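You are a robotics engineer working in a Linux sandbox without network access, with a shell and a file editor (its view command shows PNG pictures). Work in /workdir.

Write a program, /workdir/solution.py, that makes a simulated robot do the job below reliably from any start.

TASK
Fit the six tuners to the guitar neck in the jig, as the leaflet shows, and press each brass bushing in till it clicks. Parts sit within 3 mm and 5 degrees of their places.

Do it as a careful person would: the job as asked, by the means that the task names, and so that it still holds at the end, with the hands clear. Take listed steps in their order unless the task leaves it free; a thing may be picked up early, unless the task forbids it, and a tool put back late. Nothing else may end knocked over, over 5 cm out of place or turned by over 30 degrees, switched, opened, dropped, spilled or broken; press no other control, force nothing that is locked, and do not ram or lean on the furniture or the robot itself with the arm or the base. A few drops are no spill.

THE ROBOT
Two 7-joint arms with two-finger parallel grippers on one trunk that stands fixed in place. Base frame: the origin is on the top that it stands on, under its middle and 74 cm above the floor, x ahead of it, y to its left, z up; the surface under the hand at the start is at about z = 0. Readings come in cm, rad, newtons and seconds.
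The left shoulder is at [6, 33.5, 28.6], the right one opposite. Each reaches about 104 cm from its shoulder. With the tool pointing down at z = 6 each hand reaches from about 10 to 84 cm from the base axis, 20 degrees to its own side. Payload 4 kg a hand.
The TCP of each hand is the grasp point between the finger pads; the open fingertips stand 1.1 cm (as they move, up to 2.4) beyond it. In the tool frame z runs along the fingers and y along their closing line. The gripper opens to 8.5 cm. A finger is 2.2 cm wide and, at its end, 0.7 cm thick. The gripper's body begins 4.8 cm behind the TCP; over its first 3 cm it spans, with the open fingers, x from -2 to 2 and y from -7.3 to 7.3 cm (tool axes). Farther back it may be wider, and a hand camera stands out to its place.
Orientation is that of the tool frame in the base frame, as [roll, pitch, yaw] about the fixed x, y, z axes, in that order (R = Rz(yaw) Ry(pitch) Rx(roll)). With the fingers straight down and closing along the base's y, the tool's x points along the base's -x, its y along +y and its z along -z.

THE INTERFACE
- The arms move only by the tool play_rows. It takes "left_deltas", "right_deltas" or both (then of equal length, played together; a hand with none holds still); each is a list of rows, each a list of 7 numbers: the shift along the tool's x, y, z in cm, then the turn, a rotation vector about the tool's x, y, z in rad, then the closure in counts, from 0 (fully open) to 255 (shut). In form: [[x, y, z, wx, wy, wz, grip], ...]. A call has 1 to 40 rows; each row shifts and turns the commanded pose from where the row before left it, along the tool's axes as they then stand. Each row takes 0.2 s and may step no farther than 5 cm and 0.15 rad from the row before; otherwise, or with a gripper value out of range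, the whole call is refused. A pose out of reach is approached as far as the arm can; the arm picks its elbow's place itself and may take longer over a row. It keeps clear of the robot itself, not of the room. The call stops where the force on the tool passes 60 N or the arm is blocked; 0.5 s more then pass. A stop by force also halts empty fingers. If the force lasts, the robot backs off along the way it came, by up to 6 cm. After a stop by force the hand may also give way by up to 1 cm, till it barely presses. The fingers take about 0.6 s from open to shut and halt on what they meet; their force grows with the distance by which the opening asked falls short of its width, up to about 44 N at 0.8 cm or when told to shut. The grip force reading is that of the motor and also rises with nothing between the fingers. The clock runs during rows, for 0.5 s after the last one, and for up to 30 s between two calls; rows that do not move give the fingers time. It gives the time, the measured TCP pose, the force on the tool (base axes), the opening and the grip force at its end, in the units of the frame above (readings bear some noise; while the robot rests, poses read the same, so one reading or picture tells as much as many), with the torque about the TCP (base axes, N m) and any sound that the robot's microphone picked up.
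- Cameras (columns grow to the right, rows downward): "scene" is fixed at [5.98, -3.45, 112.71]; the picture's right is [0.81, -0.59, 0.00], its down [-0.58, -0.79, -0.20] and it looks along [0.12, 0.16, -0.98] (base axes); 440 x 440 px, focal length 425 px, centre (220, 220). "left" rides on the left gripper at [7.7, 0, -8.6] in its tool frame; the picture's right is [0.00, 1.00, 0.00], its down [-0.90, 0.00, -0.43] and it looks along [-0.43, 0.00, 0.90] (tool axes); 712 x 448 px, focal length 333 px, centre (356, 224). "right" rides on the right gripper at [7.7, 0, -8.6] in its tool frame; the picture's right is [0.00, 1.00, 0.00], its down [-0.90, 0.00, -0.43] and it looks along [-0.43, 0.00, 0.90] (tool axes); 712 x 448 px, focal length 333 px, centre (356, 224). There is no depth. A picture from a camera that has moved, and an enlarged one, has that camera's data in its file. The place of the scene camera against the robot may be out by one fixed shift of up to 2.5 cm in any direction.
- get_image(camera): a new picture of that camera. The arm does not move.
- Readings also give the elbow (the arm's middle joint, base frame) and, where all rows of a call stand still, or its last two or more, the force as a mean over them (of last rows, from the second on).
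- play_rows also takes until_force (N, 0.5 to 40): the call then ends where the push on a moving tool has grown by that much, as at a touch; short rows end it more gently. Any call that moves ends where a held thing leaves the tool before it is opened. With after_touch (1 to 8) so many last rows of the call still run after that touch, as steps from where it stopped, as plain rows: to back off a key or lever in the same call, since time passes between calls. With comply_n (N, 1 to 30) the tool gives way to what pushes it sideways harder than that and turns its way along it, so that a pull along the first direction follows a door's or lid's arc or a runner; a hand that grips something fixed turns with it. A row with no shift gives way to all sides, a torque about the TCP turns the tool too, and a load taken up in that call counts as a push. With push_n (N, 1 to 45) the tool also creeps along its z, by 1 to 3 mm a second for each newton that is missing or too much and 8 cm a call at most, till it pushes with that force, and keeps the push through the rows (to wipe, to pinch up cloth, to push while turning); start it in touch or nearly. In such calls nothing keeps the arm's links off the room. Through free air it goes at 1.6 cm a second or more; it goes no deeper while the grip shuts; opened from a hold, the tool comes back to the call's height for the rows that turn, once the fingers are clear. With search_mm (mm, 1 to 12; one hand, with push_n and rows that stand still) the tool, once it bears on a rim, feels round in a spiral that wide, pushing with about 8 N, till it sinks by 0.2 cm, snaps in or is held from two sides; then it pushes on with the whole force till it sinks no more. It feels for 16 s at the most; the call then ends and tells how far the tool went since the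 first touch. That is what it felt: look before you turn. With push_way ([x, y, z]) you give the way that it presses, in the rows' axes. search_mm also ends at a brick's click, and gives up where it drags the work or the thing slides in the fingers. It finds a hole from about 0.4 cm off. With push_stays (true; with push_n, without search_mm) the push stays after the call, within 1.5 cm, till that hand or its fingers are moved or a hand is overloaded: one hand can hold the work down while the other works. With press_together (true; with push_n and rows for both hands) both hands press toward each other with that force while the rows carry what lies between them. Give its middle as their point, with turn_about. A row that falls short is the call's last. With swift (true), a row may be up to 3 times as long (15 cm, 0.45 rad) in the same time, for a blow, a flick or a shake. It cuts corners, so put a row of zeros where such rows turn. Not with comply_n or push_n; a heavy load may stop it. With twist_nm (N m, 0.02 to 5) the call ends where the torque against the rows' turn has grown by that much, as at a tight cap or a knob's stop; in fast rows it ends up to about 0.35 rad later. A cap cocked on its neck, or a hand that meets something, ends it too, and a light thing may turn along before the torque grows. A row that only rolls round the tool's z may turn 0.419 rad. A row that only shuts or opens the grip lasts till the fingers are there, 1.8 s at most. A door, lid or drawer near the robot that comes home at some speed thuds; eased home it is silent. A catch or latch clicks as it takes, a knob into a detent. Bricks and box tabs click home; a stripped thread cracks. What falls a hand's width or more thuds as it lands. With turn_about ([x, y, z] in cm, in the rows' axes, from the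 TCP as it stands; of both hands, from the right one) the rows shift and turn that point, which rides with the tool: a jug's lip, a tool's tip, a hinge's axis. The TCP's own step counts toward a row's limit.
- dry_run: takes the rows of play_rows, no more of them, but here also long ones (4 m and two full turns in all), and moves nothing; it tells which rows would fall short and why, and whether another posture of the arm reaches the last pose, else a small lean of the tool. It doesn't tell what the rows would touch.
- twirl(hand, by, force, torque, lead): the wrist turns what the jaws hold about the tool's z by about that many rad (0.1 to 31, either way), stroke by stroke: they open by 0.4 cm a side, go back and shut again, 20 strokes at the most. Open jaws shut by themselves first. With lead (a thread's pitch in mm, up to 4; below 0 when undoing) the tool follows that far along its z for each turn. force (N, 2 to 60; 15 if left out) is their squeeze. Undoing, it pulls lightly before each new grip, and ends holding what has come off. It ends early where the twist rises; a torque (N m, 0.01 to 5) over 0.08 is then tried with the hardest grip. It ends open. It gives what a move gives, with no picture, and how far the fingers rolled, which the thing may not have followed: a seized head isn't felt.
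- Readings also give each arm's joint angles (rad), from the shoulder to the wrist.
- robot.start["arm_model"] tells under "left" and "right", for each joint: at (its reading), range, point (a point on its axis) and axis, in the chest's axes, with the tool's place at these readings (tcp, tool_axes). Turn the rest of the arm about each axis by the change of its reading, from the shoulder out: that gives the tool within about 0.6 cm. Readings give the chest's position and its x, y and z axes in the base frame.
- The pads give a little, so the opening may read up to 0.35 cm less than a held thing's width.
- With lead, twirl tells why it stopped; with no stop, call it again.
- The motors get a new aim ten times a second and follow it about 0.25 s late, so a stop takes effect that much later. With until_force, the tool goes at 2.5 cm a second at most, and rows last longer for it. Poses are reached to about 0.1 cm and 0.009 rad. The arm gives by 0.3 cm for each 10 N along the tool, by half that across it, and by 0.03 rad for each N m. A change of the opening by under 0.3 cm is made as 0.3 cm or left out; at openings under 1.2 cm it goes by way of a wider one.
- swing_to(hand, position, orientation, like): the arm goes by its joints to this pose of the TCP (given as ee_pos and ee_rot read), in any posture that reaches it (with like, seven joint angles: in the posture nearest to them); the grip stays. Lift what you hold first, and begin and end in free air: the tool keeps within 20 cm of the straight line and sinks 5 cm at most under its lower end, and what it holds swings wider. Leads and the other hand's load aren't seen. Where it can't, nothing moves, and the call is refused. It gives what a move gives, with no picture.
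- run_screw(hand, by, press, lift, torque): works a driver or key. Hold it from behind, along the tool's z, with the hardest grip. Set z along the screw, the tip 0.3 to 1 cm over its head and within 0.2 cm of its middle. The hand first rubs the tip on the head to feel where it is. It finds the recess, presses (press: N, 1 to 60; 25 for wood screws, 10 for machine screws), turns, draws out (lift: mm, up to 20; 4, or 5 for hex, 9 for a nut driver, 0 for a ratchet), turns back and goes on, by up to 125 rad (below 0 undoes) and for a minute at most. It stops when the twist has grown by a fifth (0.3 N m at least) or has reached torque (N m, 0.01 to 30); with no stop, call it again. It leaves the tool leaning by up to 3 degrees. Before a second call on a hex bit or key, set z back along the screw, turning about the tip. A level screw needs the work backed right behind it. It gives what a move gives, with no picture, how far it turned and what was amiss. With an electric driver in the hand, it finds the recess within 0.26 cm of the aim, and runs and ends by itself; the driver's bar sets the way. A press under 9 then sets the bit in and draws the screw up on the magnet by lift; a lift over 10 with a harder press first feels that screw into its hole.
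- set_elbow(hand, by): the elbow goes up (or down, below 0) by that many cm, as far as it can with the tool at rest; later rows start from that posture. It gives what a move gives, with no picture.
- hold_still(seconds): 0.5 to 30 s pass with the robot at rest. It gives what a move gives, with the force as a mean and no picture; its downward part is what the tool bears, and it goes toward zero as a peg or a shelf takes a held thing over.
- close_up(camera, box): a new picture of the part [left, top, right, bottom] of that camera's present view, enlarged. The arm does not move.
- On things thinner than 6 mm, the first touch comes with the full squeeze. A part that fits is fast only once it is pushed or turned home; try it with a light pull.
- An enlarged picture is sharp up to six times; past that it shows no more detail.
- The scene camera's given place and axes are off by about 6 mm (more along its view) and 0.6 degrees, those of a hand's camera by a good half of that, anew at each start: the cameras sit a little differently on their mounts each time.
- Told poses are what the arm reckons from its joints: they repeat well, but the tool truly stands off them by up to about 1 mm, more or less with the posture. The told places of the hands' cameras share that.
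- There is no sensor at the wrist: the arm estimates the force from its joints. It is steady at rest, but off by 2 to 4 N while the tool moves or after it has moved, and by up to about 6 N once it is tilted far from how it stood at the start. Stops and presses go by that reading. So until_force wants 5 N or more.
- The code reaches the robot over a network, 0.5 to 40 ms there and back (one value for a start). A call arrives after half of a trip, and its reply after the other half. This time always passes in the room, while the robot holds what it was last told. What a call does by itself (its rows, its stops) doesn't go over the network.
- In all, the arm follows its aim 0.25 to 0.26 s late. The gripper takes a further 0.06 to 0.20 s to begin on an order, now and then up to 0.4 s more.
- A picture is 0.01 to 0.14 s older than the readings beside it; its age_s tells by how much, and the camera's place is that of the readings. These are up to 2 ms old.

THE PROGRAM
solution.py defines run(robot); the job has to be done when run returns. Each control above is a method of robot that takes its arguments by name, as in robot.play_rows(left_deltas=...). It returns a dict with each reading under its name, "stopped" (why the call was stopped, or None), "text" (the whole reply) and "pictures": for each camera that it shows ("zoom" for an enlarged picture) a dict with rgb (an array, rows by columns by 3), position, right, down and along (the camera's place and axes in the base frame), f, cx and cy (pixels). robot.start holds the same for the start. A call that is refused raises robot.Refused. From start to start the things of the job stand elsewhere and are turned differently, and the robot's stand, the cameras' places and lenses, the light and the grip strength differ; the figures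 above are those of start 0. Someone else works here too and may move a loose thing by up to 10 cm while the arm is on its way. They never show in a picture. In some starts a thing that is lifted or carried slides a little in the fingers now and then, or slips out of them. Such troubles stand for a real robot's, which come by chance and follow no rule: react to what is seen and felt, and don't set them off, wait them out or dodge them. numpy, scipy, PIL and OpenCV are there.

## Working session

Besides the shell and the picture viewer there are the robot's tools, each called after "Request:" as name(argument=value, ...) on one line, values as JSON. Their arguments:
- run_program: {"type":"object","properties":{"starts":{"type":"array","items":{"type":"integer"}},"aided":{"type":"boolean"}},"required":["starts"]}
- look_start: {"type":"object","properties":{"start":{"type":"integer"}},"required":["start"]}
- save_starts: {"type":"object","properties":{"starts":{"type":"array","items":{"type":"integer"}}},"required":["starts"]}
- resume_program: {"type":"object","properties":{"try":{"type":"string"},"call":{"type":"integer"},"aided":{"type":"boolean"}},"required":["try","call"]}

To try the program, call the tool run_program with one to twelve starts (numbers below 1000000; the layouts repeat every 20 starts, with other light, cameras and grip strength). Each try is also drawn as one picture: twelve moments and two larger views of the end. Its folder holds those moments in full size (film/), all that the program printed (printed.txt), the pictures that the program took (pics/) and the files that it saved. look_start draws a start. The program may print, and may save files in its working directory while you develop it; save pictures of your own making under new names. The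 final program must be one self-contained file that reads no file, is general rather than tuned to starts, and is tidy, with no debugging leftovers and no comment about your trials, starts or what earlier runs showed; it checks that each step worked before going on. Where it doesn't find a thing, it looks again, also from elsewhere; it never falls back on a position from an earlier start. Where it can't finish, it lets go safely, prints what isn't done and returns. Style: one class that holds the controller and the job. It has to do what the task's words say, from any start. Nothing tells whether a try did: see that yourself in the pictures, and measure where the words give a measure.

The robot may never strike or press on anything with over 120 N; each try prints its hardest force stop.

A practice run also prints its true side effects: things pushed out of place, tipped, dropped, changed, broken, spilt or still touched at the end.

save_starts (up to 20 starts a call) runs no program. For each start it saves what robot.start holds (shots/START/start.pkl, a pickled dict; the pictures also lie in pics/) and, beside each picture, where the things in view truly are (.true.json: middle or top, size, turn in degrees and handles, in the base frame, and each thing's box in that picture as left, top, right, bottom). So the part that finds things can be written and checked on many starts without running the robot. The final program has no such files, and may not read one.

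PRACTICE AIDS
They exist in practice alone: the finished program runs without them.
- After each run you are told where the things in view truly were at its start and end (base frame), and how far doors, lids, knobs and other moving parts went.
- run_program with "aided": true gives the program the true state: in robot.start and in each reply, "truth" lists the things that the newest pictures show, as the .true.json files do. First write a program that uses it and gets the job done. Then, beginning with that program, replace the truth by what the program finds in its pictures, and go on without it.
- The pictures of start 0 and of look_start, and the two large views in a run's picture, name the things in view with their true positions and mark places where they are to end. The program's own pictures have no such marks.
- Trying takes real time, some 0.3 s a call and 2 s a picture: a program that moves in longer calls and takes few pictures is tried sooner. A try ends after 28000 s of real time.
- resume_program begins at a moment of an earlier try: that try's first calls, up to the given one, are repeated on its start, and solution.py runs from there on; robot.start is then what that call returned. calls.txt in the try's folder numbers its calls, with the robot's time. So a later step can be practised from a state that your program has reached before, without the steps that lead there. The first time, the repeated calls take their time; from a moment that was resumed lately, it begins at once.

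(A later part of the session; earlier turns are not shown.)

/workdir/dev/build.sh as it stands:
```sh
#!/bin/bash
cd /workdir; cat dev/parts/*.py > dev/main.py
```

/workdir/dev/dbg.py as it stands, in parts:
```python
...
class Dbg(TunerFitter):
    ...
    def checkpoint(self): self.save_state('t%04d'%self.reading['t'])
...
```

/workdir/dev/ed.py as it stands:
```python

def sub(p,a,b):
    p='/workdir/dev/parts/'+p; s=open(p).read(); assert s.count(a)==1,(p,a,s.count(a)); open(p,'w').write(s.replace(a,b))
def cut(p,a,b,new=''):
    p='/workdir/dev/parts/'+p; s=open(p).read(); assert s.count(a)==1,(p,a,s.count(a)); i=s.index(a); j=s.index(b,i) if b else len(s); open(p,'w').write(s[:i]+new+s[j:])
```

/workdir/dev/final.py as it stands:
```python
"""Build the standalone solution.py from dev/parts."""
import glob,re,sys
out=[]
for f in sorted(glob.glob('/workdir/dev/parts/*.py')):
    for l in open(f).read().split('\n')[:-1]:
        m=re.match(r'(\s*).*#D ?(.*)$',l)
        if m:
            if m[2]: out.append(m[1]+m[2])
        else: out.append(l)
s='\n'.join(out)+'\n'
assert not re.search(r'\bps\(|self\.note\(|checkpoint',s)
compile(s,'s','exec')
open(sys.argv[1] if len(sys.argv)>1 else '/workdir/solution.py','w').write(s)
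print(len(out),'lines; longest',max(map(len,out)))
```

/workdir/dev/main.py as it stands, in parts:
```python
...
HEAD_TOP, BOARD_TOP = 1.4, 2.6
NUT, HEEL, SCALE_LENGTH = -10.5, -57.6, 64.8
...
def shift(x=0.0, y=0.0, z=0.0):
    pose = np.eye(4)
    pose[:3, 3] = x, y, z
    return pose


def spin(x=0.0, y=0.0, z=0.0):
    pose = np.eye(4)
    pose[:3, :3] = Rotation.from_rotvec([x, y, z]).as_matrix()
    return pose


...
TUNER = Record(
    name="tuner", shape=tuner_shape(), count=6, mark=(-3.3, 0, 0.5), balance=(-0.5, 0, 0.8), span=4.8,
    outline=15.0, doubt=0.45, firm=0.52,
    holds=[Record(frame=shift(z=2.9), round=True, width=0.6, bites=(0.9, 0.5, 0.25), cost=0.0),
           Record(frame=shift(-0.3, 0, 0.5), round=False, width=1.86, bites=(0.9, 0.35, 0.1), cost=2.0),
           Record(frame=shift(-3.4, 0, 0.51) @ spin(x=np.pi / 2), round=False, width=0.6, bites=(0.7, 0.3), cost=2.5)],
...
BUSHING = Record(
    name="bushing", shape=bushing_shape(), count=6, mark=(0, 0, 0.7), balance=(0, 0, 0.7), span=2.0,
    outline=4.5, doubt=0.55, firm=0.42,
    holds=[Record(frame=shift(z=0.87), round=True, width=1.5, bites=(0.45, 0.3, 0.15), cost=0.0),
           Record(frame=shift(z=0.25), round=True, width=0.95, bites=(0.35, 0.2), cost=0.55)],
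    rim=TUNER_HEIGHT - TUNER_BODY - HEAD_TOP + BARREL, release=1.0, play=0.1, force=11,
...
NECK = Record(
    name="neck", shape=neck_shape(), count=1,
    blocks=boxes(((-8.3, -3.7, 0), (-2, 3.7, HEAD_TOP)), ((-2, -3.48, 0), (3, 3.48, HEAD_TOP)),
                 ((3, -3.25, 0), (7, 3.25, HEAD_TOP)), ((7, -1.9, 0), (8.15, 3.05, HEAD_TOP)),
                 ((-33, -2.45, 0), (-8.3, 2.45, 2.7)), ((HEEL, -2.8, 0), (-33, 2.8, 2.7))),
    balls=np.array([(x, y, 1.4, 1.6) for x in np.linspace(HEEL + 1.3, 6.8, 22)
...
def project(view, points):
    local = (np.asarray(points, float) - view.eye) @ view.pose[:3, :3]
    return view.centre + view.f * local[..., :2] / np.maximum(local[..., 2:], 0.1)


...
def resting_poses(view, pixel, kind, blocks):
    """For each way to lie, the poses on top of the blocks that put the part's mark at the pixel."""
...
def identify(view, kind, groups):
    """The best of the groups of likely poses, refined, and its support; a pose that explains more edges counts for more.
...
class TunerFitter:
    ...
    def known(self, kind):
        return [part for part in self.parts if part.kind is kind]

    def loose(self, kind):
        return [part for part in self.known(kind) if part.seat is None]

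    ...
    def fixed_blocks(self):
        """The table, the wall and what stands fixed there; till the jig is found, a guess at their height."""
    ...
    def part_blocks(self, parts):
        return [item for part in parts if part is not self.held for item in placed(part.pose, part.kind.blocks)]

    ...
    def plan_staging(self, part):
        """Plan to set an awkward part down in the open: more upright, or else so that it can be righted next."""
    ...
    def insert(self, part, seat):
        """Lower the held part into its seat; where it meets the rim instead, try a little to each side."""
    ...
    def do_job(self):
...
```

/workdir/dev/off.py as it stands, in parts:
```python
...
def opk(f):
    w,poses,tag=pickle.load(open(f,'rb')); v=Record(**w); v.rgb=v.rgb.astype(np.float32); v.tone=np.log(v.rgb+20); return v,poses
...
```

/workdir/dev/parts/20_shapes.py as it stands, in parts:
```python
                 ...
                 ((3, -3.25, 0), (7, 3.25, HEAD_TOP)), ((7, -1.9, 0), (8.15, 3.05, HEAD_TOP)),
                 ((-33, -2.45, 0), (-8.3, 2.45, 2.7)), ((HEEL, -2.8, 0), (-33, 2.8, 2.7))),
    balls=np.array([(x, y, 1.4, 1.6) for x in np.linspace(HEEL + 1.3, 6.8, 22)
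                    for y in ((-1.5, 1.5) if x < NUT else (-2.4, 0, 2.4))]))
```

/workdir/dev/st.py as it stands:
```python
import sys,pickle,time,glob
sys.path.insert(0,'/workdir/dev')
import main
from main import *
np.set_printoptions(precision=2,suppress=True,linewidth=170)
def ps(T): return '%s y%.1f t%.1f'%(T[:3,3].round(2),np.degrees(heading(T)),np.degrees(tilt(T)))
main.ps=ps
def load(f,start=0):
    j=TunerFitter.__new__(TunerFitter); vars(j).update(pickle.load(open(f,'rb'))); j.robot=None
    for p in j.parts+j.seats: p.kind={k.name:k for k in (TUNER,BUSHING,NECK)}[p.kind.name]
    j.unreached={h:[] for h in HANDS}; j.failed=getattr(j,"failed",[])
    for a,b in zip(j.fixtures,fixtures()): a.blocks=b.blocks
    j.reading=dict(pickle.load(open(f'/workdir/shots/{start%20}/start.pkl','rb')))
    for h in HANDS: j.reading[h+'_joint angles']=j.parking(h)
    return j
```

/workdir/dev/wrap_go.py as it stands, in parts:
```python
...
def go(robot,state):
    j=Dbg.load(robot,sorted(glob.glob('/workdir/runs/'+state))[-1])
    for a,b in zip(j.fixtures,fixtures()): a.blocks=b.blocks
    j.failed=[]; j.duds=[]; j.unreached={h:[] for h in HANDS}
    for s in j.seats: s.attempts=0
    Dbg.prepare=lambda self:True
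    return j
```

Request:
run_program(starts=[8,9,12,13,15,19])

```text
start 8: the program ran to its end; ended at 1165 s after 590 calls; force stops 0; side effects: none; picture: runs/044_start8/film.png
truly, at the start (base frame, cm): fretted guitar neck middle [54.0, -10.1, 1.4], turned -45.0 degrees; tuner middle [7.2, -12.0, 1.9], turned 142.0 degrees; tuner middle [16.7, 6.2, 1.9], turned -70.0 degrees; tuner middle [42.6, 15.8, 1.9], turned 92.0 degrees; tuner middle [24.7, 23.0, 1.9], turned -91.0 degrees; tuner middle [23.7, 12.4, 1.9], turned -115.0 degrees; tuner middle [32.8, 0.3, 1.9], turned -147.0 degrees; brass bushing middle [30.2, -31.5, 0.6], turned 101.0 degrees; brass bushing middle [27.3, -28.7, 0.6], turned 177.0 degrees; brass bushing middle [13.7, -5.3, 0.6], turned -178.0 degrees; brass bushing middle [23.2, -24.3, 0.6], turned 9.0 degrees; brass bushing middle [33.2, -45.4, 0.6], turned -101.0 degrees; brass bushing middle [24.3, -34.8, 0.6], turned -19.0 degrees; leaflet middle [68.3, 1.7, 13.3], turned -46.0 degrees; nut blanks carton middle [37.6, 33.4, 4.2], turned -48.0 degrees
truly, at the end (base frame, cm): fretted guitar neck middle [46.5, -22.3, 4.5], turned -45.0 degrees; tuner middle [31.7, -2.3, 3.9], turned 135.0 degrees; tuner middle [26.6, -7.4, 3.9], turned -46.0 degrees; tuner middle [34.6, -5.0, 3.9], turned 136.0 degrees; tuner middle [28.7, 0.4, 3.9], turned 135.0 degrees; tuner middle [23.9, -4.4, 3.9], turned -46.0 degrees; tuner middle [29.3, -10.4, 3.9], turned -45.0 degrees; brass bushing middle [25.0, -3.4, 4.4], turned 161.0 degrees; brass bushing middle [27.6, -0.8, 4.4], turned 30.0 degrees; brass bushing middle [27.7, -6.4, 4.4], turned 159.0 degrees; brass bushing middle [30.4, -9.3, 4.4], turned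 25.0 degrees; brass bushing middle [30.6, -3.5, 4.4], turned -21.0 degrees; fret wire carton middle [24.9, 46.1, 4.2], turned -43.0 degrees
Setback: the tuner slipped out of the fingers.
Setback: the tuner slipped out of the fingers.
Setback: the fingers do not get round the tuner.
Setback: the bushing slipped out of the fingers.
Setback: the bushing slipped out of the fingers.
Setback: the bushing slipped out of the fingers.
The job is done.

start 9: the program ran to its end; ended at 1244 s after 635 calls; force stops 0; side effects: none; picture: runs/044_start9/film.png
truly, at the start (base frame, cm): fretted guitar neck middle [52.3, -0.2, 1.4], turned -88.0 degrees; tuner middle [40.1, 47.1, 1.9], turned 24.0 degrees; tuner middle [10.1, 19.9, 1.9], turned 140.0 degrees; tuner middle [16.3, 17.0, 1.9], turned -152.0 degrees; tuner middle [24.2, 30.4, 1.9], turned -158.0 degrees; tuner middle [50.6, 51.5, 1.9], turned 125.0 degrees; tuner middle [53.6, 35.9, 1.9], turned 95.0 degrees; brass bushing middle [43.7, 31.2, 0.6], turned -64.0 degrees; brass bushing middle [43.3, 8.2, 0.6], turned -27.0 degrees; leaflet middle [70.3, 9.3, 13.3], turned -92.0 degrees; strap pins carton middle [70.2, -38.0, 21.0], turned -98.0 degrees; dots carton middle [70.2, -31.0, 4.2], turned -90.0 degrees
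truly, at the end (base frame, cm): fretted guitar neck middle [37.3, 1.4, 4.5], turned -90.0 degrees; tuner middle [33.8, 30.0, 3.9], turned -90.0 degrees; tuner middle [40.7, 30.0, 3.9], turned 90.0 degrees; tuner middle [41.0, 22.0, 3.9], turned 91.0 degrees; tuner middle [33.4, 22.0, 3.9], turned -90.0 degrees; tuner middle [40.8, 26.0, 3.9], turned 90.0 degrees; tuner middle [33.6, 26.0, 3.9], turned -91.0 degrees; brass bushing middle [39.1, 30.0, 4.4], turned 7.0 degrees; brass bushing middle [35.2, 26.0, 4.4], turned 158.0 degrees; brass bushing middle [35.0, 22.0, 4.4], turned 105.0 degrees; brass bushing middle [35.4, 30.0, 4.4], turned 22.0 degrees; brass bushing middle [39.3, 26.0, 4.4], turned -134.0 degrees
Setback: the tuner slipped out of the fingers.
Setback: the tuner slipped out of the fingers.
REFUSED right [[ 1.297  1.197 -0.239  0.756  0.792  0.777  2.145]
 [ 1.064  1.042 -0.03   0.851 -0.82   0.524  1.075]] it found no way there; nothing moved
Setback: the tuner slipped out of the fingers.
Setback: the bushing lies otherwise than was thought.
Setback: the bushing slipped out of the fingers.
Setback: the bushing lies otherwise than was thought.
Setback: the bushing slipped out of the fingers.
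The job is done.

start 12: the program ran to its end; ended at 1342 s after 693 calls; force stops 0; side effects: none; picture: runs/044_start12/film.png
truly, at the start (base frame, cm): fretted guitar neck middle [48.4, -5.0, 1.4], turned -88.0 degrees; tuner middle [36.6, 35.5, 1.9], turned -90.0 degrees; tuner middle [45.3, 38.5, 1.9], turned -90.0 degrees; tuner middle [58.2, 40.9, 1.9], turned 63.0 degrees; tuner middle [46.5, 46.0, 1.9], turned 34.0 degrees; tuner middle [32.5, 46.5, 1.9], turned 76.0 degrees; tuner middle [56.6, 50.7, 1.9], turned -28.0 degrees; brass bushing middle [58.1, 12.9, 0.6], turned 43.0 degrees; brass bushing middle [19.9, 29.1, 0.6], turned -119.0 degrees; brass bushing middle [20.8, -6.1, 0.6], turned 15.0 degrees; brass bushing middle [16.2, 27.2, 0.6], turned 125.0 degrees; brass bushing middle [22.2, 24.3, 0.6], turned 117.0 degrees; brass bushing middle [20.1, -13.5, 0.6], turned -10.0 degrees; nut blanks carton middle [70.2, 47.0, 4.2], turned -93.0 degrees; leaflet middle [71.2, 7.9, 13.3], turned -90.0 degrees; fret wire carton middle [70.2, 65.0, 4.2], turned -88.0 degrees
truly, at the end (base frame, cm): fretted guitar neck middle [37.3, 1.5, 4.5], turned -90.0 degrees; tuner middle [33.4, 22.0, 3.9], turned -88.0 degrees; tuner middle [33.6, 26.0, 3.9], turned -89.0 degrees; tuner middle [40.9, 26.0, 3.9], turned 90.0 degrees; tuner middle [41.1, 22.1, 3.9], turned 90.0 degrees; tuner middle [33.9, 30.0, 3.9], turned -90.0 degrees; tuner middle [40.7, 30.0, 3.9], turned 90.0 degrees; brass bushing middle [35.4, 30.1, 4.4], turned 61.0 degrees; brass bushing middle [35.0, 22.1, 4.4], turned -115.0 degrees; brass bushing middle [39.5, 22.1, 4.4], turned -37.0 degrees; brass bushing middle [35.2, 26.1, 4.4], turned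 116.0 degrees; brass bushing middle [39.1, 30.1, 4.4], turned -157.0 degrees; brass bushing middle [39.3, 26.1, 4.4], turned 68.0 degrees
Setback: the tuner slipped out of the fingers.
Setback: the bushing slipped out of the fingers.
Setback: the bushing slipped out of the fingers.
Setback: the bushing slipped out of the fingers.
Setback: the bushing slipped out of the fingers.
The job is done.

start 13: the program ran to its end; ended at 1881 s after 843 calls; force stops 0; side effects: none; picture: runs/044_start13/film.png
truly, at the start (base frame, cm): fretted guitar neck middle [53.3, -7.8, 1.4], turned -46.0 degrees; tuner middle [16.1, -12.5, 1.9], turned -137.0 degrees; tuner middle [12.3, -1.0, 1.9], turned -160.0 degrees; tuner middle [19.7, -19.5, 1.9], turned 150.0 degrees; tuner middle [19.2, 6.3, 1.9], turned 92.0 degrees; tuner middle [13.9, 13.3, 1.9], turned 135.0 degrees; tuner middle [26.7, 21.9, 1.9], turned 67.0 degrees; brass bushing middle [62.5, -30.2, 0.6], turned -180.0 degrees; brass bushing middle [45.4, -42.6, 0.6], turned -12.0 degrees; brass bushing middle [35.4, -39.5, 0.6], turned -105.0 degrees; brass bushing middle [23.4, -34.7, 0.6], turned -62.0 degrees; brass bushing middle [32.1, -36.9, 0.6], turned -29.0 degrees; leaflet middle [60.4, 8.1, 13.3], turned -46.0 degrees
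truly, at the end (base frame, cm): fretted guitar neck middle [46.6, -22.2, 4.5], turned -45.0 degrees; tuner middle [29.3, -10.4, 3.9], turned -45.0 degrees; tuner middle [28.7, 0.4, 3.9], turned 136.0 degrees; tuner middle [34.7, -5.0, 3.9], turned 135.0 degrees; tuner middle [26.6, -7.4, 3.9], turned -45.0 degrees; tuner middle [31.7, -2.3, 3.9], turned 136.0 degrees; tuner middle [23.9, -4.4, 3.9], turned -45.0 degrees; brass bushing middle [27.7, -6.3, 4.4], turned -23.0 degrees; brass bushing middle [30.6, -3.4, 4.4], turned -179.0 degrees; brass bushing middle [27.6, -0.7, 4.4], turned 3.0 degrees; brass bushing middle [33.5, -6.1, 4.4], turned -98.0 degrees; brass bushing middle [30.4, -9.3, 4.4], turned -104.0 degrees; brass bushing middle [25.0, -3.4, 4.4], turned 20.0 degrees; copper wire spool middle [-12.6, 79.3, 22.0], turned -45.0 degrees; fret wire carton middle [24.9, 46.1, 4.2], turned -43.0 degrees
Setback: the tuner slipped out of the fingers.
Setback: the tuner lies otherwise than was thought.
Setback: the tuner slipped out of the fingers.
Setback: the tuner slipped out of the fingers.
Setback: the tuner slipped out of the fingers.
Setback: the tuner slipped out of the fingers.
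Setback: the tuner is not where it was.
Setback: the tuner slipped out of the fingers.
Setback: the tuner slipped out of the fingers.
Setback: the tuner lies otherwise than was thought.
Setback: the tuner slipped out of the fingers.
Setback: the tuner lies otherwise than was thought.
REFUSED right [[-1.733  0.403 -0.625  2.351  2.072 -0.391 -0.977]
 [-1.369  0.675 -0.326  1.705  0.795  0.774 -0.775]] it found no way there; nothing moved
Setback: the bushing lies otherwise than was thought.
Setback: the bushing slipped out of the fingers.
The job is done.

start 15: the program ran to its end; ended at 1880 s after 679 calls; force stops 0; side effects: none; picture: runs/044_start15/film.png
truly, at the start (base frame, cm): fretted guitar neck middle [45.1, -15.1, 1.4], turned -95.0 degrees; tuner middle [43.3, 48.7, 1.9], turned -13.0 degrees; tuner middle [13.3, 14.0, 1.9], turned 111.0 degrees; tuner middle [6.8, 19.5, 1.9], turned 93.0 degrees; tuner middle [25.4, 28.1, 1.9], turned -27.0 degrees; tuner middle [26.3, 37.2, 1.9], turned -85.0 degrees; tuner middle [41.8, 34.6, 1.9], turned 96.0 degrees; leaflet middle [65.0, 8.3, 13.3], turned -92.0 degrees; strap pins carton middle [65.2, -43.0, 21.0], turned -98.0 degrees; dots carton middle [65.2, -36.0, 4.2], turned -90.0 degrees; nut blanks carton middle [65.2, 42.0, 4.2], turned -93.0 degrees
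truly, at the end (base frame, cm): fretted guitar neck middle [32.3, -3.6, 4.5], turned -90.0 degrees; tuner middle [35.7, 25.0, 3.9], turned 90.0 degrees; tuner middle [36.1, 17.0, 3.9], turned 90.0 degrees; tuner middle [35.8, 21.0, 3.9], turned 90.0 degrees; tuner middle [28.5, 17.0, 3.9], turned -90.0 degrees; tuner middle [28.7, 21.0, 3.9], turned -90.0 degrees; tuner middle [28.9, 25.0, 3.9], turned -90.0 degrees; brass bushing middle [30.4, 25.0, 4.4], turned -94.0 degrees; brass bushing middle [34.5, 17.0, 4.4], turned 134.0 degrees; brass bushing middle [30.7, 11.7, 5.1], turned -110.0 degrees; brass bushing middle [30.2, 21.0, 4.4], turned -144.0 degrees; brass bushing middle [30.0, 17.0, 4.4], turned 114.0 degrees; brass bushing middle [34.3, 21.0, 4.4], turned 22.0 degrees
Setback: the tuner slipped out of the fingers.
Setback: the tuner slipped out of the fingers.
Setback: the tuner slipped out of the fingers.
Setback: the tuner slipped out of the fingers.
Setback: the neck does not lie flat in the jig.
Setback: the bushing has moved.
Setback: the bushing slipped out of the fingers.
Setback: the bushing slipped out of the fingers.
Setback: the bushing lies otherwise than was thought.
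Setback: there is no way to take the bushing.
Setback: the bushing lies otherwise than was thought.
Setback: there is no way to take the bushing.
Setback: the bushing lies otherwise than was thought.
Setback: the bushing is not where it was.
Setback: the bushing is not where it was.
Setback: there is no way to take the bushing.
Setback: the bushing lies otherwise than was thought.
Setback: there is no way to take the bushing.
Setback: the bushing lies otherwise than was thought.
Setback: the bushing lies otherwise than was thought.
Setback: there is no way to take the bushing.
Setback: there is no way to take the bushing.
Setback: the bushing lies otherwise than was thought.
Setback: there is no way to take the bushing.
Setback: the bushing lies otherwise than was thought.
Setback: the bushing lies otherwise than was thought.
Setback: there is no way to take the bushing.
Setback: there is no way to take the bushing.
Not done: bushing (far row, place 3)

start 19: the program ran to its end; ended at 1500 s after 696 calls; force stops 0; side effects: none; picture: runs/044_start19/film.png
truly, at the start (base frame, cm): fretted guitar neck middle [55.5, -14.7, 1.4], turned -44.0 degrees; tuner middle [20.6, 12.7, 1.9], turned 49.0 degrees; tuner middle [16.9, -19.4, 1.9], turned 7.0 degrees; tuner middle [16.7, 6.5, 1.9], turned -43.0 degrees; tuner middle [21.5, -10.8, 1.9], turned 35.0 degrees; tuner middle [13.3, 19.4, 1.9], turned -2.0 degrees; tuner middle [11.8, -3.8, 1.9], turned -75.0 degrees; brass bushing middle [50.5, 1.9, 0.6], turned -16.0 degrees; brass bushing middle [45.3, -40.8, 0.6], turned -171.0 degrees; brass bushing middle [36.9, -21.7, 0.6], turned -94.0 degrees; brass bushing middle [37.3, -39.4, 0.6], turned 104.0 degrees; brass bushing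 middle [37.4, -32.4, 0.6], turned -148.0 degrees; leaflet middle [65.5, 6.0, 13.3], turned -45.0 degrees
truly, at the end (base frame, cm): fretted guitar neck middle [46.5, -22.2, 4.5], turned -45.0 degrees; tuner middle [34.6, -5.0, 3.9], turned 135.0 degrees; tuner middle [23.9, -4.3, 3.9], turned -45.0 degrees; tuner middle [31.7, -2.2, 3.9], turned 135.0 degrees; tuner middle [29.3, -10.3, 3.9], turned -46.0 degrees; tuner middle [28.7, 0.4, 3.9], turned 135.0 degrees; tuner middle [26.6, -7.3, 3.9], turned -45.0 degrees; brass bushing middle [25.0, -3.2, 4.4], turned -39.0 degrees; brass bushing middle [27.6, -0.6, 4.4], turned -157.0 degrees; brass bushing middle [30.4, -9.2, 4.4], turned -155.0 degrees; brass bushing middle [30.6, -3.3, 4.4], turned 165.0 degrees; brass bushing middle [27.7, -6.2, 4.4], turned 163.0 degrees; brass bushing middle [33.6, -6.0, 4.4], turned -96.0 degrees; fret wire carton middle [24.9, 46.1, 4.2], turned -43.0 degrees
Setback: the tuner slipped out of the fingers.
Setback: the tuner slipped out of the fingers.
Setback: the tuner slipped out of the fingers.
Setback: the tuner slipped out of the fingers.
Setback: the tuner slipped out of the fingers.
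Setback: the tuner slipped out of the fingers.
Setback: the tuner slipped out of the fingers.
Setback: the tuner slipped out of the fingers.
Setback: the grip on the tuner failed.
Setback: the grip on the tuner failed.
Setback: the tuner slipped out of the fingers.
The job is done.
```

```bash
cd /workdir; grep -B8 -A8 "does not lie flat" runs/044_start15/log.txt | grep -v -E "state|  at |confirm|lies" | cut -c1-130; echo; awk '/DROP bushing/{n++} n>=1' runs/044_start15/log.txt | tail -95 | grep -v -E "state|  at " | cut -c1-140 | head -44; python3 - <<'E'
import cv2,numpy as np,glob
ims=[]
for f in [sorted(glob.glob('runs/044_start%d/o*.jpg'%s))[-1] for s in (8,9)]+sorted(glob.glob('runs/044_start15/o*.jpg'))[-2:]:
    im=cv2.imread(f); ims.append(cv2.resize((255*(im/255)**.7).astype(np.uint8),None,fx=.75,fy=.75))
cv2.imwrite('/tmp/a.png',np.vstack([np.hstack(ims[:2]),np.hstack(ims[2:])]))
E
```

```text
   head [ 0.08  0.06 -0.01] heel [-57.52  -0.2   -0.39]
  86 wide [32.05 21.01  6.91] y90.4 t0.4 0.68
   head [-0.03  0.15 -0.02] heel [-57.63  -0.06  -0.35]
  87 wide [32.31 21.05  6.84] y89.9 t0.7 0.68
   head [ 0.02 -0.1  -0.09] heel [-57.58   0.15   0.1 ]
   down 0 [-0.07 -0.06 -0.31] y-0.2 t0.3
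  88 wide [32.33 21.03  3.55] y89.9 t0.7 0.78
   final head [-0.   -0.12  0.41] heel [-57.6    0.1    0.06]
Setback: the neck does not lie flat in the jig.
plan neck [32.32 21.03  3.55] y89.9 t0.4 right 0.05 [-27.     0.     2.92] y0.0 t0.0 t 650
  89 neck [32.4  20.95  3.57] y89.7 t0.4 0.95
  90 neck [32.4  20.93  3.58] y89.7 t0.4 0.95
  grip 4.76 [-2.5, -1.3, -0.2] [0.26, -0.41, 0.14]
  lifted 4.76 [-1.2, -0.7, -5.5] [0.09, -0.21, 0.15] [32.39 20.86  8.46] y89.7 t0.4
  91 jig [32.2  21.04  0.06] y90.3 t0.2 | [32.15 21.01  0.09] y90.3 t0.2 0.85

plan bushing [30.71 11.78  6.25] y-0.0 t179.3 right 10.33 [-0.41 -0.41 -1.91] y45.0 t156.0 tight 0.0 6.0 t 1137
  138 examine [30.69 11.8   5.68] y0.0 t178.9 0.63
Setback: the bushing lies otherwise than was thought.
Setback: there is no way to take the bushing.
  139 examine [31.37 12.12  6.9 ] y0.0 t180.0 0.56
plan bushing [31.37 12.12  6.9 ] y0.0 t180.0 right 7.7 [-0.37 -1.38 -0.91] y75.0 t150.0 tight 0.49 6.0 t 1228
  140 examine [29.8  12.76  6.55] y95.9 t90.0 0.57
Setback: the bushing lies otherwise than was thought.
plan bushing [29.8  12.76  6.55] y-84.5 t90.0 left 4.59 [ 1.82 -0.19  2.2 ] y-5.9 t54.0 tight 0.0 6.0 t 1276
  141 examine [30.91 11.82  5.73] y0.5 t175.9 0.5
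Setback: the bushing is not where it was.
  142 examine [31.14 11.54  6.9 ] y-0.0 t180.0 0.6
plan bushing [31.14 11.54  6.9 ] y-0.0 t180.0 left 7.79 [ 0.63  1.09 -1.66] y-120.0 t162.0 tight 0.0 6.0 t 1303
  143 examine [31.31 10.67  6.9 ] y-0.0 t180.0 0.43
Setback: the bushing is not where it was.
  144 examine [29.63 12.52  2.3 ] y-0.0 t179.9 0.59
Setback: there is no way to take the bushing.
  145 examine [30.68 11.82  6.24] y0.0 t179.0 0.67
plan bushing [30.68 11.82  6.24] y0.0 t179.0 right 11.86 [-0.41 -0.41 -1.91] y45.0 t156.0 tight 0.0 6.0 t 1380
  146 examine [30.65 11.78  5.68] y0.0 t178.5 0.63
Setback: the bushing lies otherwise than was thought.
Setback: there is no way to take the bushing.
  147 examine [30.35 11.14  6.9 ] y-0.0 t180.0 0.53
  148 examine [30.7  11.78  6.9 ] y-0.0 t180.0 0.79
plan bushing [30.7  11.78  6.9 ] y-0.0 t180.0 right 7.49 [-0.79 -1.36 -0.66] y-120.0 t150.0 tight 0.09 6.0 t 1480
  149 examine [30.67 11.85  6.16] y0.1 t175.8 0.6
Setback: the bushing lies otherwise than was thought.
plan bushing [30.67 11.85  6.16] y0.0 t175.8 right 14.65 [-0.41 -0.41 -1.91] y45.0 t156.0 tight 0.03 6.0 t 1533
  150 examine [30.73 11.76  5.65] y0.0 t178.7 0.63
Setback: the bushing lies otherwise than was thought.
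Setback: there is no way to take the bushing.
  151 examine [29.64 12.47  2.3 ] y-0.0 t179.9 0.59
Setback: there is no way to take the bushing.
  152 examine [31.1  11.54  6.9 ] y0.0 t180.0 0.59
plan bushing [31.1  11.54  6.9 ] y0.0 t180.0 left 7.84 [ 1.09  0.63 -1.66] y-150.0 t162.0 tight 0.0 6.0 t 1650
  153 examine [28.32 12.87  1.65] y-179.0 t67.0 0.69
Setback: the bushing lies otherwise than was thought.
Setback: there is no way to take the bushing.
  154 examine [30.59 11.86  6.9 ] y-0.0 t180.0 0.64
plan bushing [30.59 11.86  6.9 ] y-0.0 t180.0 right 7.89 [-0.79 -1.36 -0.66] y-120.0 t150.0 tight 0.0 6.0 t 1723
  155 examine [30.65 11.86  6.15] y0.1 t175.6 0.59
Setback: the bushing lies otherwise than was thought.
plan bushing [30.65 11.86  6.15] y0.1 t175.6 right 18.13 [-0.41 -0.41 -1.91] y45.0 t156.0 tight 0.0 6.0 t 1775
  156 examine [30.7  11.76  5.65] y0.0 t178.8 0.63
```

View /tmp/a.png

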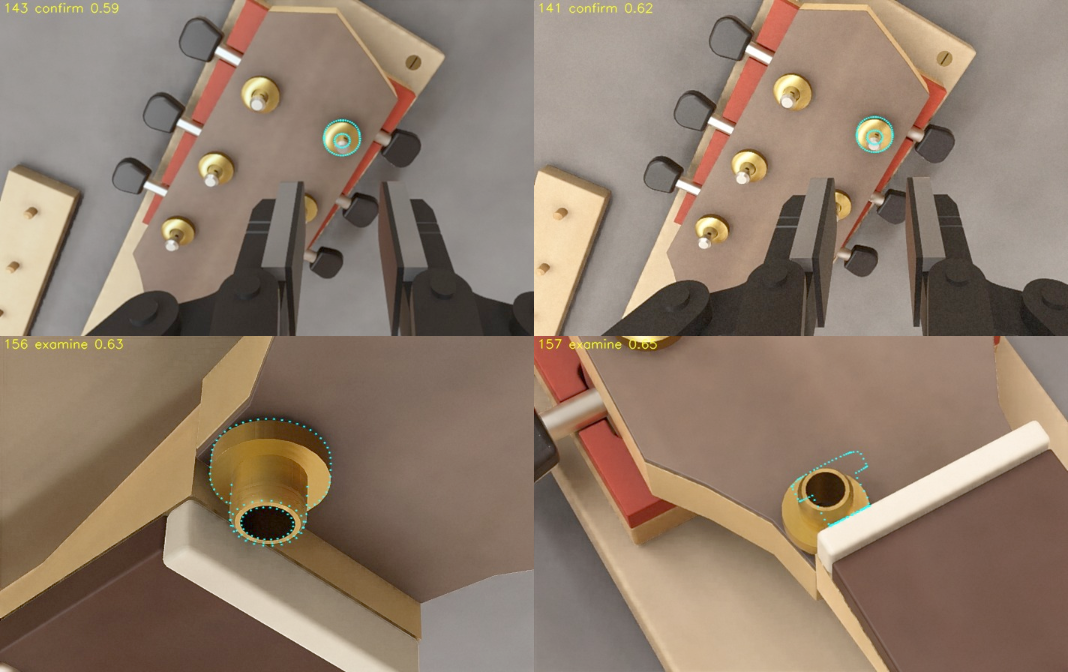

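```bash
cd /workdir; cat > /tmp/e.py <<'E'
from ed import *
sub('20_shapes.py','''                 ((-33, -2.45, 0), (-8.3, 2.45, 2.7)), ((HEEL, -2.8, 0), (-33, 2.8, 2.7))),
''','''                 ((-10, -2.35, 0), (-8.3, 2.35, HEAD_TOP)), ((NUT, -2.2, 0), (-10, 2.2, 2.9)),
                 ((-33, -2.45, 0), (NUT, 2.45, 2.7)), ((HEEL, -2.8, 0), (-33, 2.8, 2.7))),
''')
E
dev/pd /tmp/e.py; sh dev/build.sh; cat dev/wrap_go.py; ls runs/044_start15/*.state | tail -22 | tr '\n' ' '; grep -n "DROP" runs/044_start15/log.txt; grep -n -A8 "DROP bushing" runs/044_start15/log.txt | tail -10 | cut -c1-120; tail -3 runs/044_start15/calls.txt | cut -c1-150
```

```text
import sys
sys.path.insert(0,'/workdir/dev')
from dbg import *
def go(robot,state):
    j=Dbg.load(robot,sorted(glob.glob('/workdir/runs/'+state))[-1])
    for a,b in zip(j.fixtures,fixtures()): a.blocks=b.blocks
    j.failed=[]; j.duds=[]; j.unreached={h:[] for h in HANDS}
    for s in j.seats: s.attempts=0
    Dbg.prepare=lambda self:True
    return j
runs/044_start15/t1091.state runs/044_start15/t1136.state runs/044_start15/t1184.state runs/044_start15/t1228.state runs/044_start15/t1275.state runs/044_start15/t1299.state runs/044_start15/t1303.state runs/044_start15/t1339.state runs/044_start15/t1343.state runs/044_start15/t1380.state runs/044_start15/t1429.state runs/044_start15/t1480.state runs/044_start15/t1532.state runs/044_start15/t1572.state runs/044_start15/t1618.state runs/044_start15/t1649.state runs/044_start15/t1685.state runs/044_start15/t1722.state runs/044_start15/t1775.state runs/044_start15/t1813.state runs/044_start15/t1861.state runs/044_start15/t1880.state 50:  DROP tuner [11.54  3.52  7.17] y-86.4 t0.3
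70:  DROP tuner [17.06 -1.09  6.53] y-73.0 t77.1
133:  DROP tuner [-0.72 22.89  6.47] y93.6 t0.4
280:  DROP bushing [ 4.    1.74 10.8 ] y-119.7 t0.3
313:  DROP bushing [-7.59  0.08  9.78] y-66.9 t0.1
--
313:  DROP bushing [-7.59  0.08  9.78] y-66.9 t0.1
314-Setback: the bushing slipped out of the fingers.
315-     at 989.0
316-  state t0990 t 990.1
317-  129 examine [30.77 11.83  6.29] y-0.0 t177.3 0.67
318-  state t1000 t 1000.0
319-plan bushing [ 21.97 -25.76  -0.  ] y0.0 t0.0 left 0.36 [-0.    0.    2.83] y-15.0 t0.0 tight 0.0 6.0 t 1000
320-  130 examine [ 21.99 -25.67  -0.  ] y0.0 t0.0 0.79
321-  131 near [ 22.01 -25.69   0.  ] y0.0 t0.0 0.71
677 1861.5 s close_up
678 1876.0 s swing_to
679 1880.5 s swing_to
```

```bash
cd /workdir; cat > /tmp/t6.py <<'E'
from st import *
from off import opk
j=load('runs/044_start15/t1091.state',15)
for p in j.parts: p.kind={k.name:k for k in (TUNER,BUSHING,NECK)}[p.kind.name]
blocks=j.fixed_blocks()+j.part_blocks(j.known(NECK))
for n in (129,138,139,140,141,142,144,145,148,153,156,157):
    v,ps_=opk('runs/044_start15/o%03d.pk'%n)
    px=project(v,np.array([30.7,11.75,4.9]))
    pose,s=identify(v,BUSHING,list(resting_poses(v,px,BUSHING,blocks))); print(n,pose is not None and ps(pose),round(s,2))
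part=[p for p in j.loose(BUSHING) if p.pose[2,3]>4][0]; part.pose=shift(30.7,11.76,5.6)@spin(x=np.pi)
t=time.time(); plan=j.plan_staging(part); print(plan and (plan.hand,plan.cost,ps(plan.grip),plan.width),time.time()-t)
E
dev/pd /tmp/t6.py
```

```text
129 [30.72 11.76  5.6 ] y-0.0 t180.0 0.83
138 [30.75 11.74  5.6 ] y-0.0 t180.0 0.75
139 [30.75 11.75  5.6 ] y0.0 t180.0 0.61
140 [30.72 11.75  5.6 ] y-0.0 t180.0 0.71
141 [30.69 11.78  5.6 ] y-0.0 t180.0 0.73
142 [30.71 11.76  5.6 ] y-0.0 t180.0 0.68
144 [30.71 11.77  5.6 ] y-0.0 t180.0 0.64
145 [30.71 11.8   5.6 ] y-0.0 t180.0 0.74
148 [30.7  11.78  5.6 ] y-0.0 t180.0 0.75
153 [28.32 12.87  1.65] y-178.8 t67.0 0.69
156 [30.74 11.72  5.6 ] y-0.0 t180.0 0.74
157 [30.73 11.79  5.6 ] y-0.0 t180.0 0.61Traceback (most recent call last):
  File "/tmp/t6.py", line 10, in <module>
    part=[p for p in j.loose(BUSHING) if p.pose[2,3]>4][0]; part.pose=shift(30.7,11.76,5.6)@spin(x=np.pi)
         ~~~~~~~~~~~~~~~~~~~~~~~~~~~~~~~~~~~~~~~~~~~~~~^^^
IndexError: list index out of range
```

```bash
cd /workdir; sed -i 's/^for n in (129.*/for n in ():/; s/^part=\[p for.*/part=Record(kind=BUSHING,seat=None,pose=shift(30.7,11.76,5.6)@spin(x=np.pi)); j.parts.append(part)/' /tmp/t6.py; dev/pd /tmp/t6.py; cat > solution.py <<'E'
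import sys
sys.path.insert(0,'/workdir/dev')
from wrap_go import *
def run(robot):
    j=go(robot,'044_start15/t1880.state'); j.parts=[p for p in j.parts if p.seat is not None]; j.do_job(); j.checkpoint()
E
```

```text
('left', np.float64(9.448000123225473), '[ 0.09  0.34 -1.96] y75.0 t18.0', 0.95) 29.71494174003601
```

Request:
resume_program(try="044_start15", call=679)

```text
start 15: the program ran to its end; ended at 2089 s after 86 calls; force stops 0; side effects: none; picture: runs/045_start15/film.png
truly, at the start (base frame, cm): fretted guitar neck middle [45.1, -15.1, 1.4], turned -95.0 degrees; tuner middle [43.3, 48.7, 1.9], turned -13.0 degrees; tuner middle [13.3, 14.0, 1.9], turned 111.0 degrees; tuner middle [6.8, 19.5, 1.9], turned 93.0 degrees; tuner middle [25.4, 28.1, 1.9], turned -27.0 degrees; tuner middle [26.3, 37.2, 1.9], turned -85.0 degrees; tuner middle [41.8, 34.6, 1.9], turned 96.0 degrees; leaflet middle [65.0, 8.3, 13.3], turned -92.0 degrees; strap pins carton middle [65.2, -43.0, 21.0], turned -98.0 degrees; dots carton middle [65.2, -36.0, 4.2], turned -90.0 degrees; nut blanks carton middle [65.2, 42.0, 4.2], turned -93.0 degrees
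truly, at the end (base frame, cm): fretted guitar neck middle [32.2, -3.6, 4.5], turned -90.0 degrees; tuner middle [35.6, 25.0, 3.9], turned 90.0 degrees; tuner middle [36.0, 17.0, 3.9], turned 90.0 degrees; tuner middle [35.8, 21.0, 3.9], turned 90.0 degrees; tuner middle [28.5, 17.0, 3.9], turned -90.0 degrees; tuner middle [28.7, 21.0, 3.9], turned -90.0 degrees; tuner middle [28.8, 25.0, 3.9], turned -90.0 degrees; brass bushing middle [30.4, 25.0, 4.4], turned -94.0 degrees; brass bushing middle [34.5, 17.0, 4.4], turned 134.0 degrees; brass bushing middle [34.1, 25.0, 4.4], turned 83.0 degrees; brass bushing middle [30.2, 21.0, 4.4], turned -144.0 degrees; brass bushing middle [30.0, 17.0, 4.4], turned 114.0 degrees; brass bushing middle [34.3, 21.0, 4.4], turned 22.0 degrees
REFUSED left [[ 0.396  0.225  0.077  2.358 -0.634  0.546 -1.347]
 [-1.344  1.157 -0.478  1.343 -0.119  1.601  2.546]] it found no way there; nothing moved
Setback: the bushing slipped out of the fingers.
Setback: the bushing slipped out of the fingers.
The job is done.
```

```bash
cd /workdir; python3 dev/final.py; wc solution.py; awk 'length>120{print FILENAME":"NR":"length}' solution.py | wc -l; awk 'length>120{print NR": "$0}' solution.py; grep -n -E "#D|self\.note\(|checkpoint|ps\(|open\(|import " solution.py | grep -v -E "gaps\(|maps\(|grips|steps" ; python3 - <<'E'
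import ast,re,collections
src=open('/workdir/solution.py').read(); t=ast.parse(src)
words=collections.Counter(re.findall(r'[A-Za-z_]\w*',src))
for n in ast.walk(t):
    if isinstance(n,(ast.FunctionDef,ast.ClassDef)) and words[n.name]<2: print('unused def',n.name)
    if isinstance(n,ast.FunctionDef):
        st=collections.Counter(x.id for x in ast.walk(n) if isinstance(x,ast.Name) and isinstance(x.ctx,ast.Store))
        ld=collections.Counter(x.id for x in ast.walk(n) if isinstance(x,ast.Name) and isinstance(x.ctx,ast.Load))
        for k in list(st)+[a.arg for a in n.args.args+n.args.kwonlyargs]:
            if not ld[k] and k not in('_','self'): print('unused local',n.name,k)
for n in t.body:
    if isinstance(n,ast.Assign):
        for x in ast.walk(n):
            if isinstance(x,ast.Name) and isinstance(x.ctx,ast.Store) and words[x.id]<2: print('unused const',x.id)
E
```

```text
1872 lines; longest 133
 1872 11851 97754 solution.py
20
326:     body = [(-1.28, 0.81), (-1.245, 0.895), (-1.16, 0.93), (0.33, 0.93), (0.58, 0.88), (0.8, 0.74), (0.94, 0.52), (0.99, 0.27)]
353:     rim = [(-8.8, -2.45), (-7.7, -3.0), (-6.7, -3.7), (6.5, -3.08), (8.15, 0.8), (7.0, 3.05), (-6.7, 3.7), (-7.7, 3.0), (-8.8, 2.45)]
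386:         Record(shape=make_shape([solid(carry(lean, box_corners(*panel)), 1.0)]), pose=shift(24, 7), leeway=9.0, margin=9.0,
469:                 grips.append(Record(best=poses[0][0], poses=poses, pads=pads, solids=solids, width=hold.width, roll=roll,
671:     tone = cv2.GaussianBlur(cv2.resize(view.tone, None, fx=shrink, fy=shrink, interpolation=cv2.INTER_AREA), (0, 0), 0.7)
825:     """The best of the groups of likely poses, refined, and its support; a pose that explains more edges counts for more.
858:             self.lens[hand] = Record(place=inverse(self.tool(hand)) @ view.told, f=view.f, centre=view.centre, size=view.size)
987:                         > np.minimum(1.2, (at_ends - 0.15 + 0.1 * from_ends).min(1))).all() for blocks, at_ends in hazards)
1137:             picture = self.robot.close_up(camera=hand, box=[*corner.tolist(), *(corner + size).tolist()])["pictures"]["zoom"]
1163:         for hand, target in (("left", (24, 22, 0)), ("right", (24, -20, 0)), ("left", (34, 10, 0)), ("right", (34, -8, 0)),
1343:             failures = sum(distance(tool, old) < 2 and np.linalg.norm(turn_between(tool, old)) < 0.4 for old in self.failed)
1349:                         yield Record(cost=cost, grip=pose, width=grip.width, opening=grip.width + play, back=back, tight=tight)
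1370:                         best = Record(**{**vars(take), "cost": total}, hand=hand, target=target, start=start[1], end=end[1])
1474:         gain = np.minimum(gaps(carry(part.pose, part.kind.holds[0].frame[:3, 3]) + slides, 0, close), 4) - 0.08 * lengths
1479:                  for (opening, finger), lean, aside, turn in product(fingers, (0, 0.2, -0.2, 0.4, -0.4), (0, 0.7, -0.7), turns)]
1488:                         hand, goals, hand_balls(opening), room + self.robot_blocks(hand, self.parking(OTHER[hand])), 0.8))]
1541:         plan = tilt(part.pose) < 0.6 and self.plan_move(part, [(target, 0) for target in targets], 0.6 + 0.07 * seat.attempts)
1744:             dips = [pose @ shift(NECK_BALANCE) @ spin(y=dip) @ shift(-NECK_BALANCE) for dip in np.linspace(-0.12, 0.12, 7)]
1801:         steps = ((TUNER, shift(POCKET_MIDDLE, 0, NEST_FLOOR), rows), (NECK, shift(z=NECK_SEAT), [("on the jig", np.eye(4))]),
1827:         steps = (self.find_jig,), (self.calibrate, "left"), (self.calibrate, "right"), (self.list_seats,), (self.survey,)
8:import re
9:from contextlib import suppress
10:from itertools import product
11:from types import SimpleNamespace as Record
13:import cv2
14:import numpy as np
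15:from scipy.ndimage import gaussian_filter1d
16:from scipy.optimize import least_squares
17:from scipy.spatial import ConvexHull
18:from scipy.spatial.transform import Rotation
unused local blobs count
unused def run
unused def __init__
```

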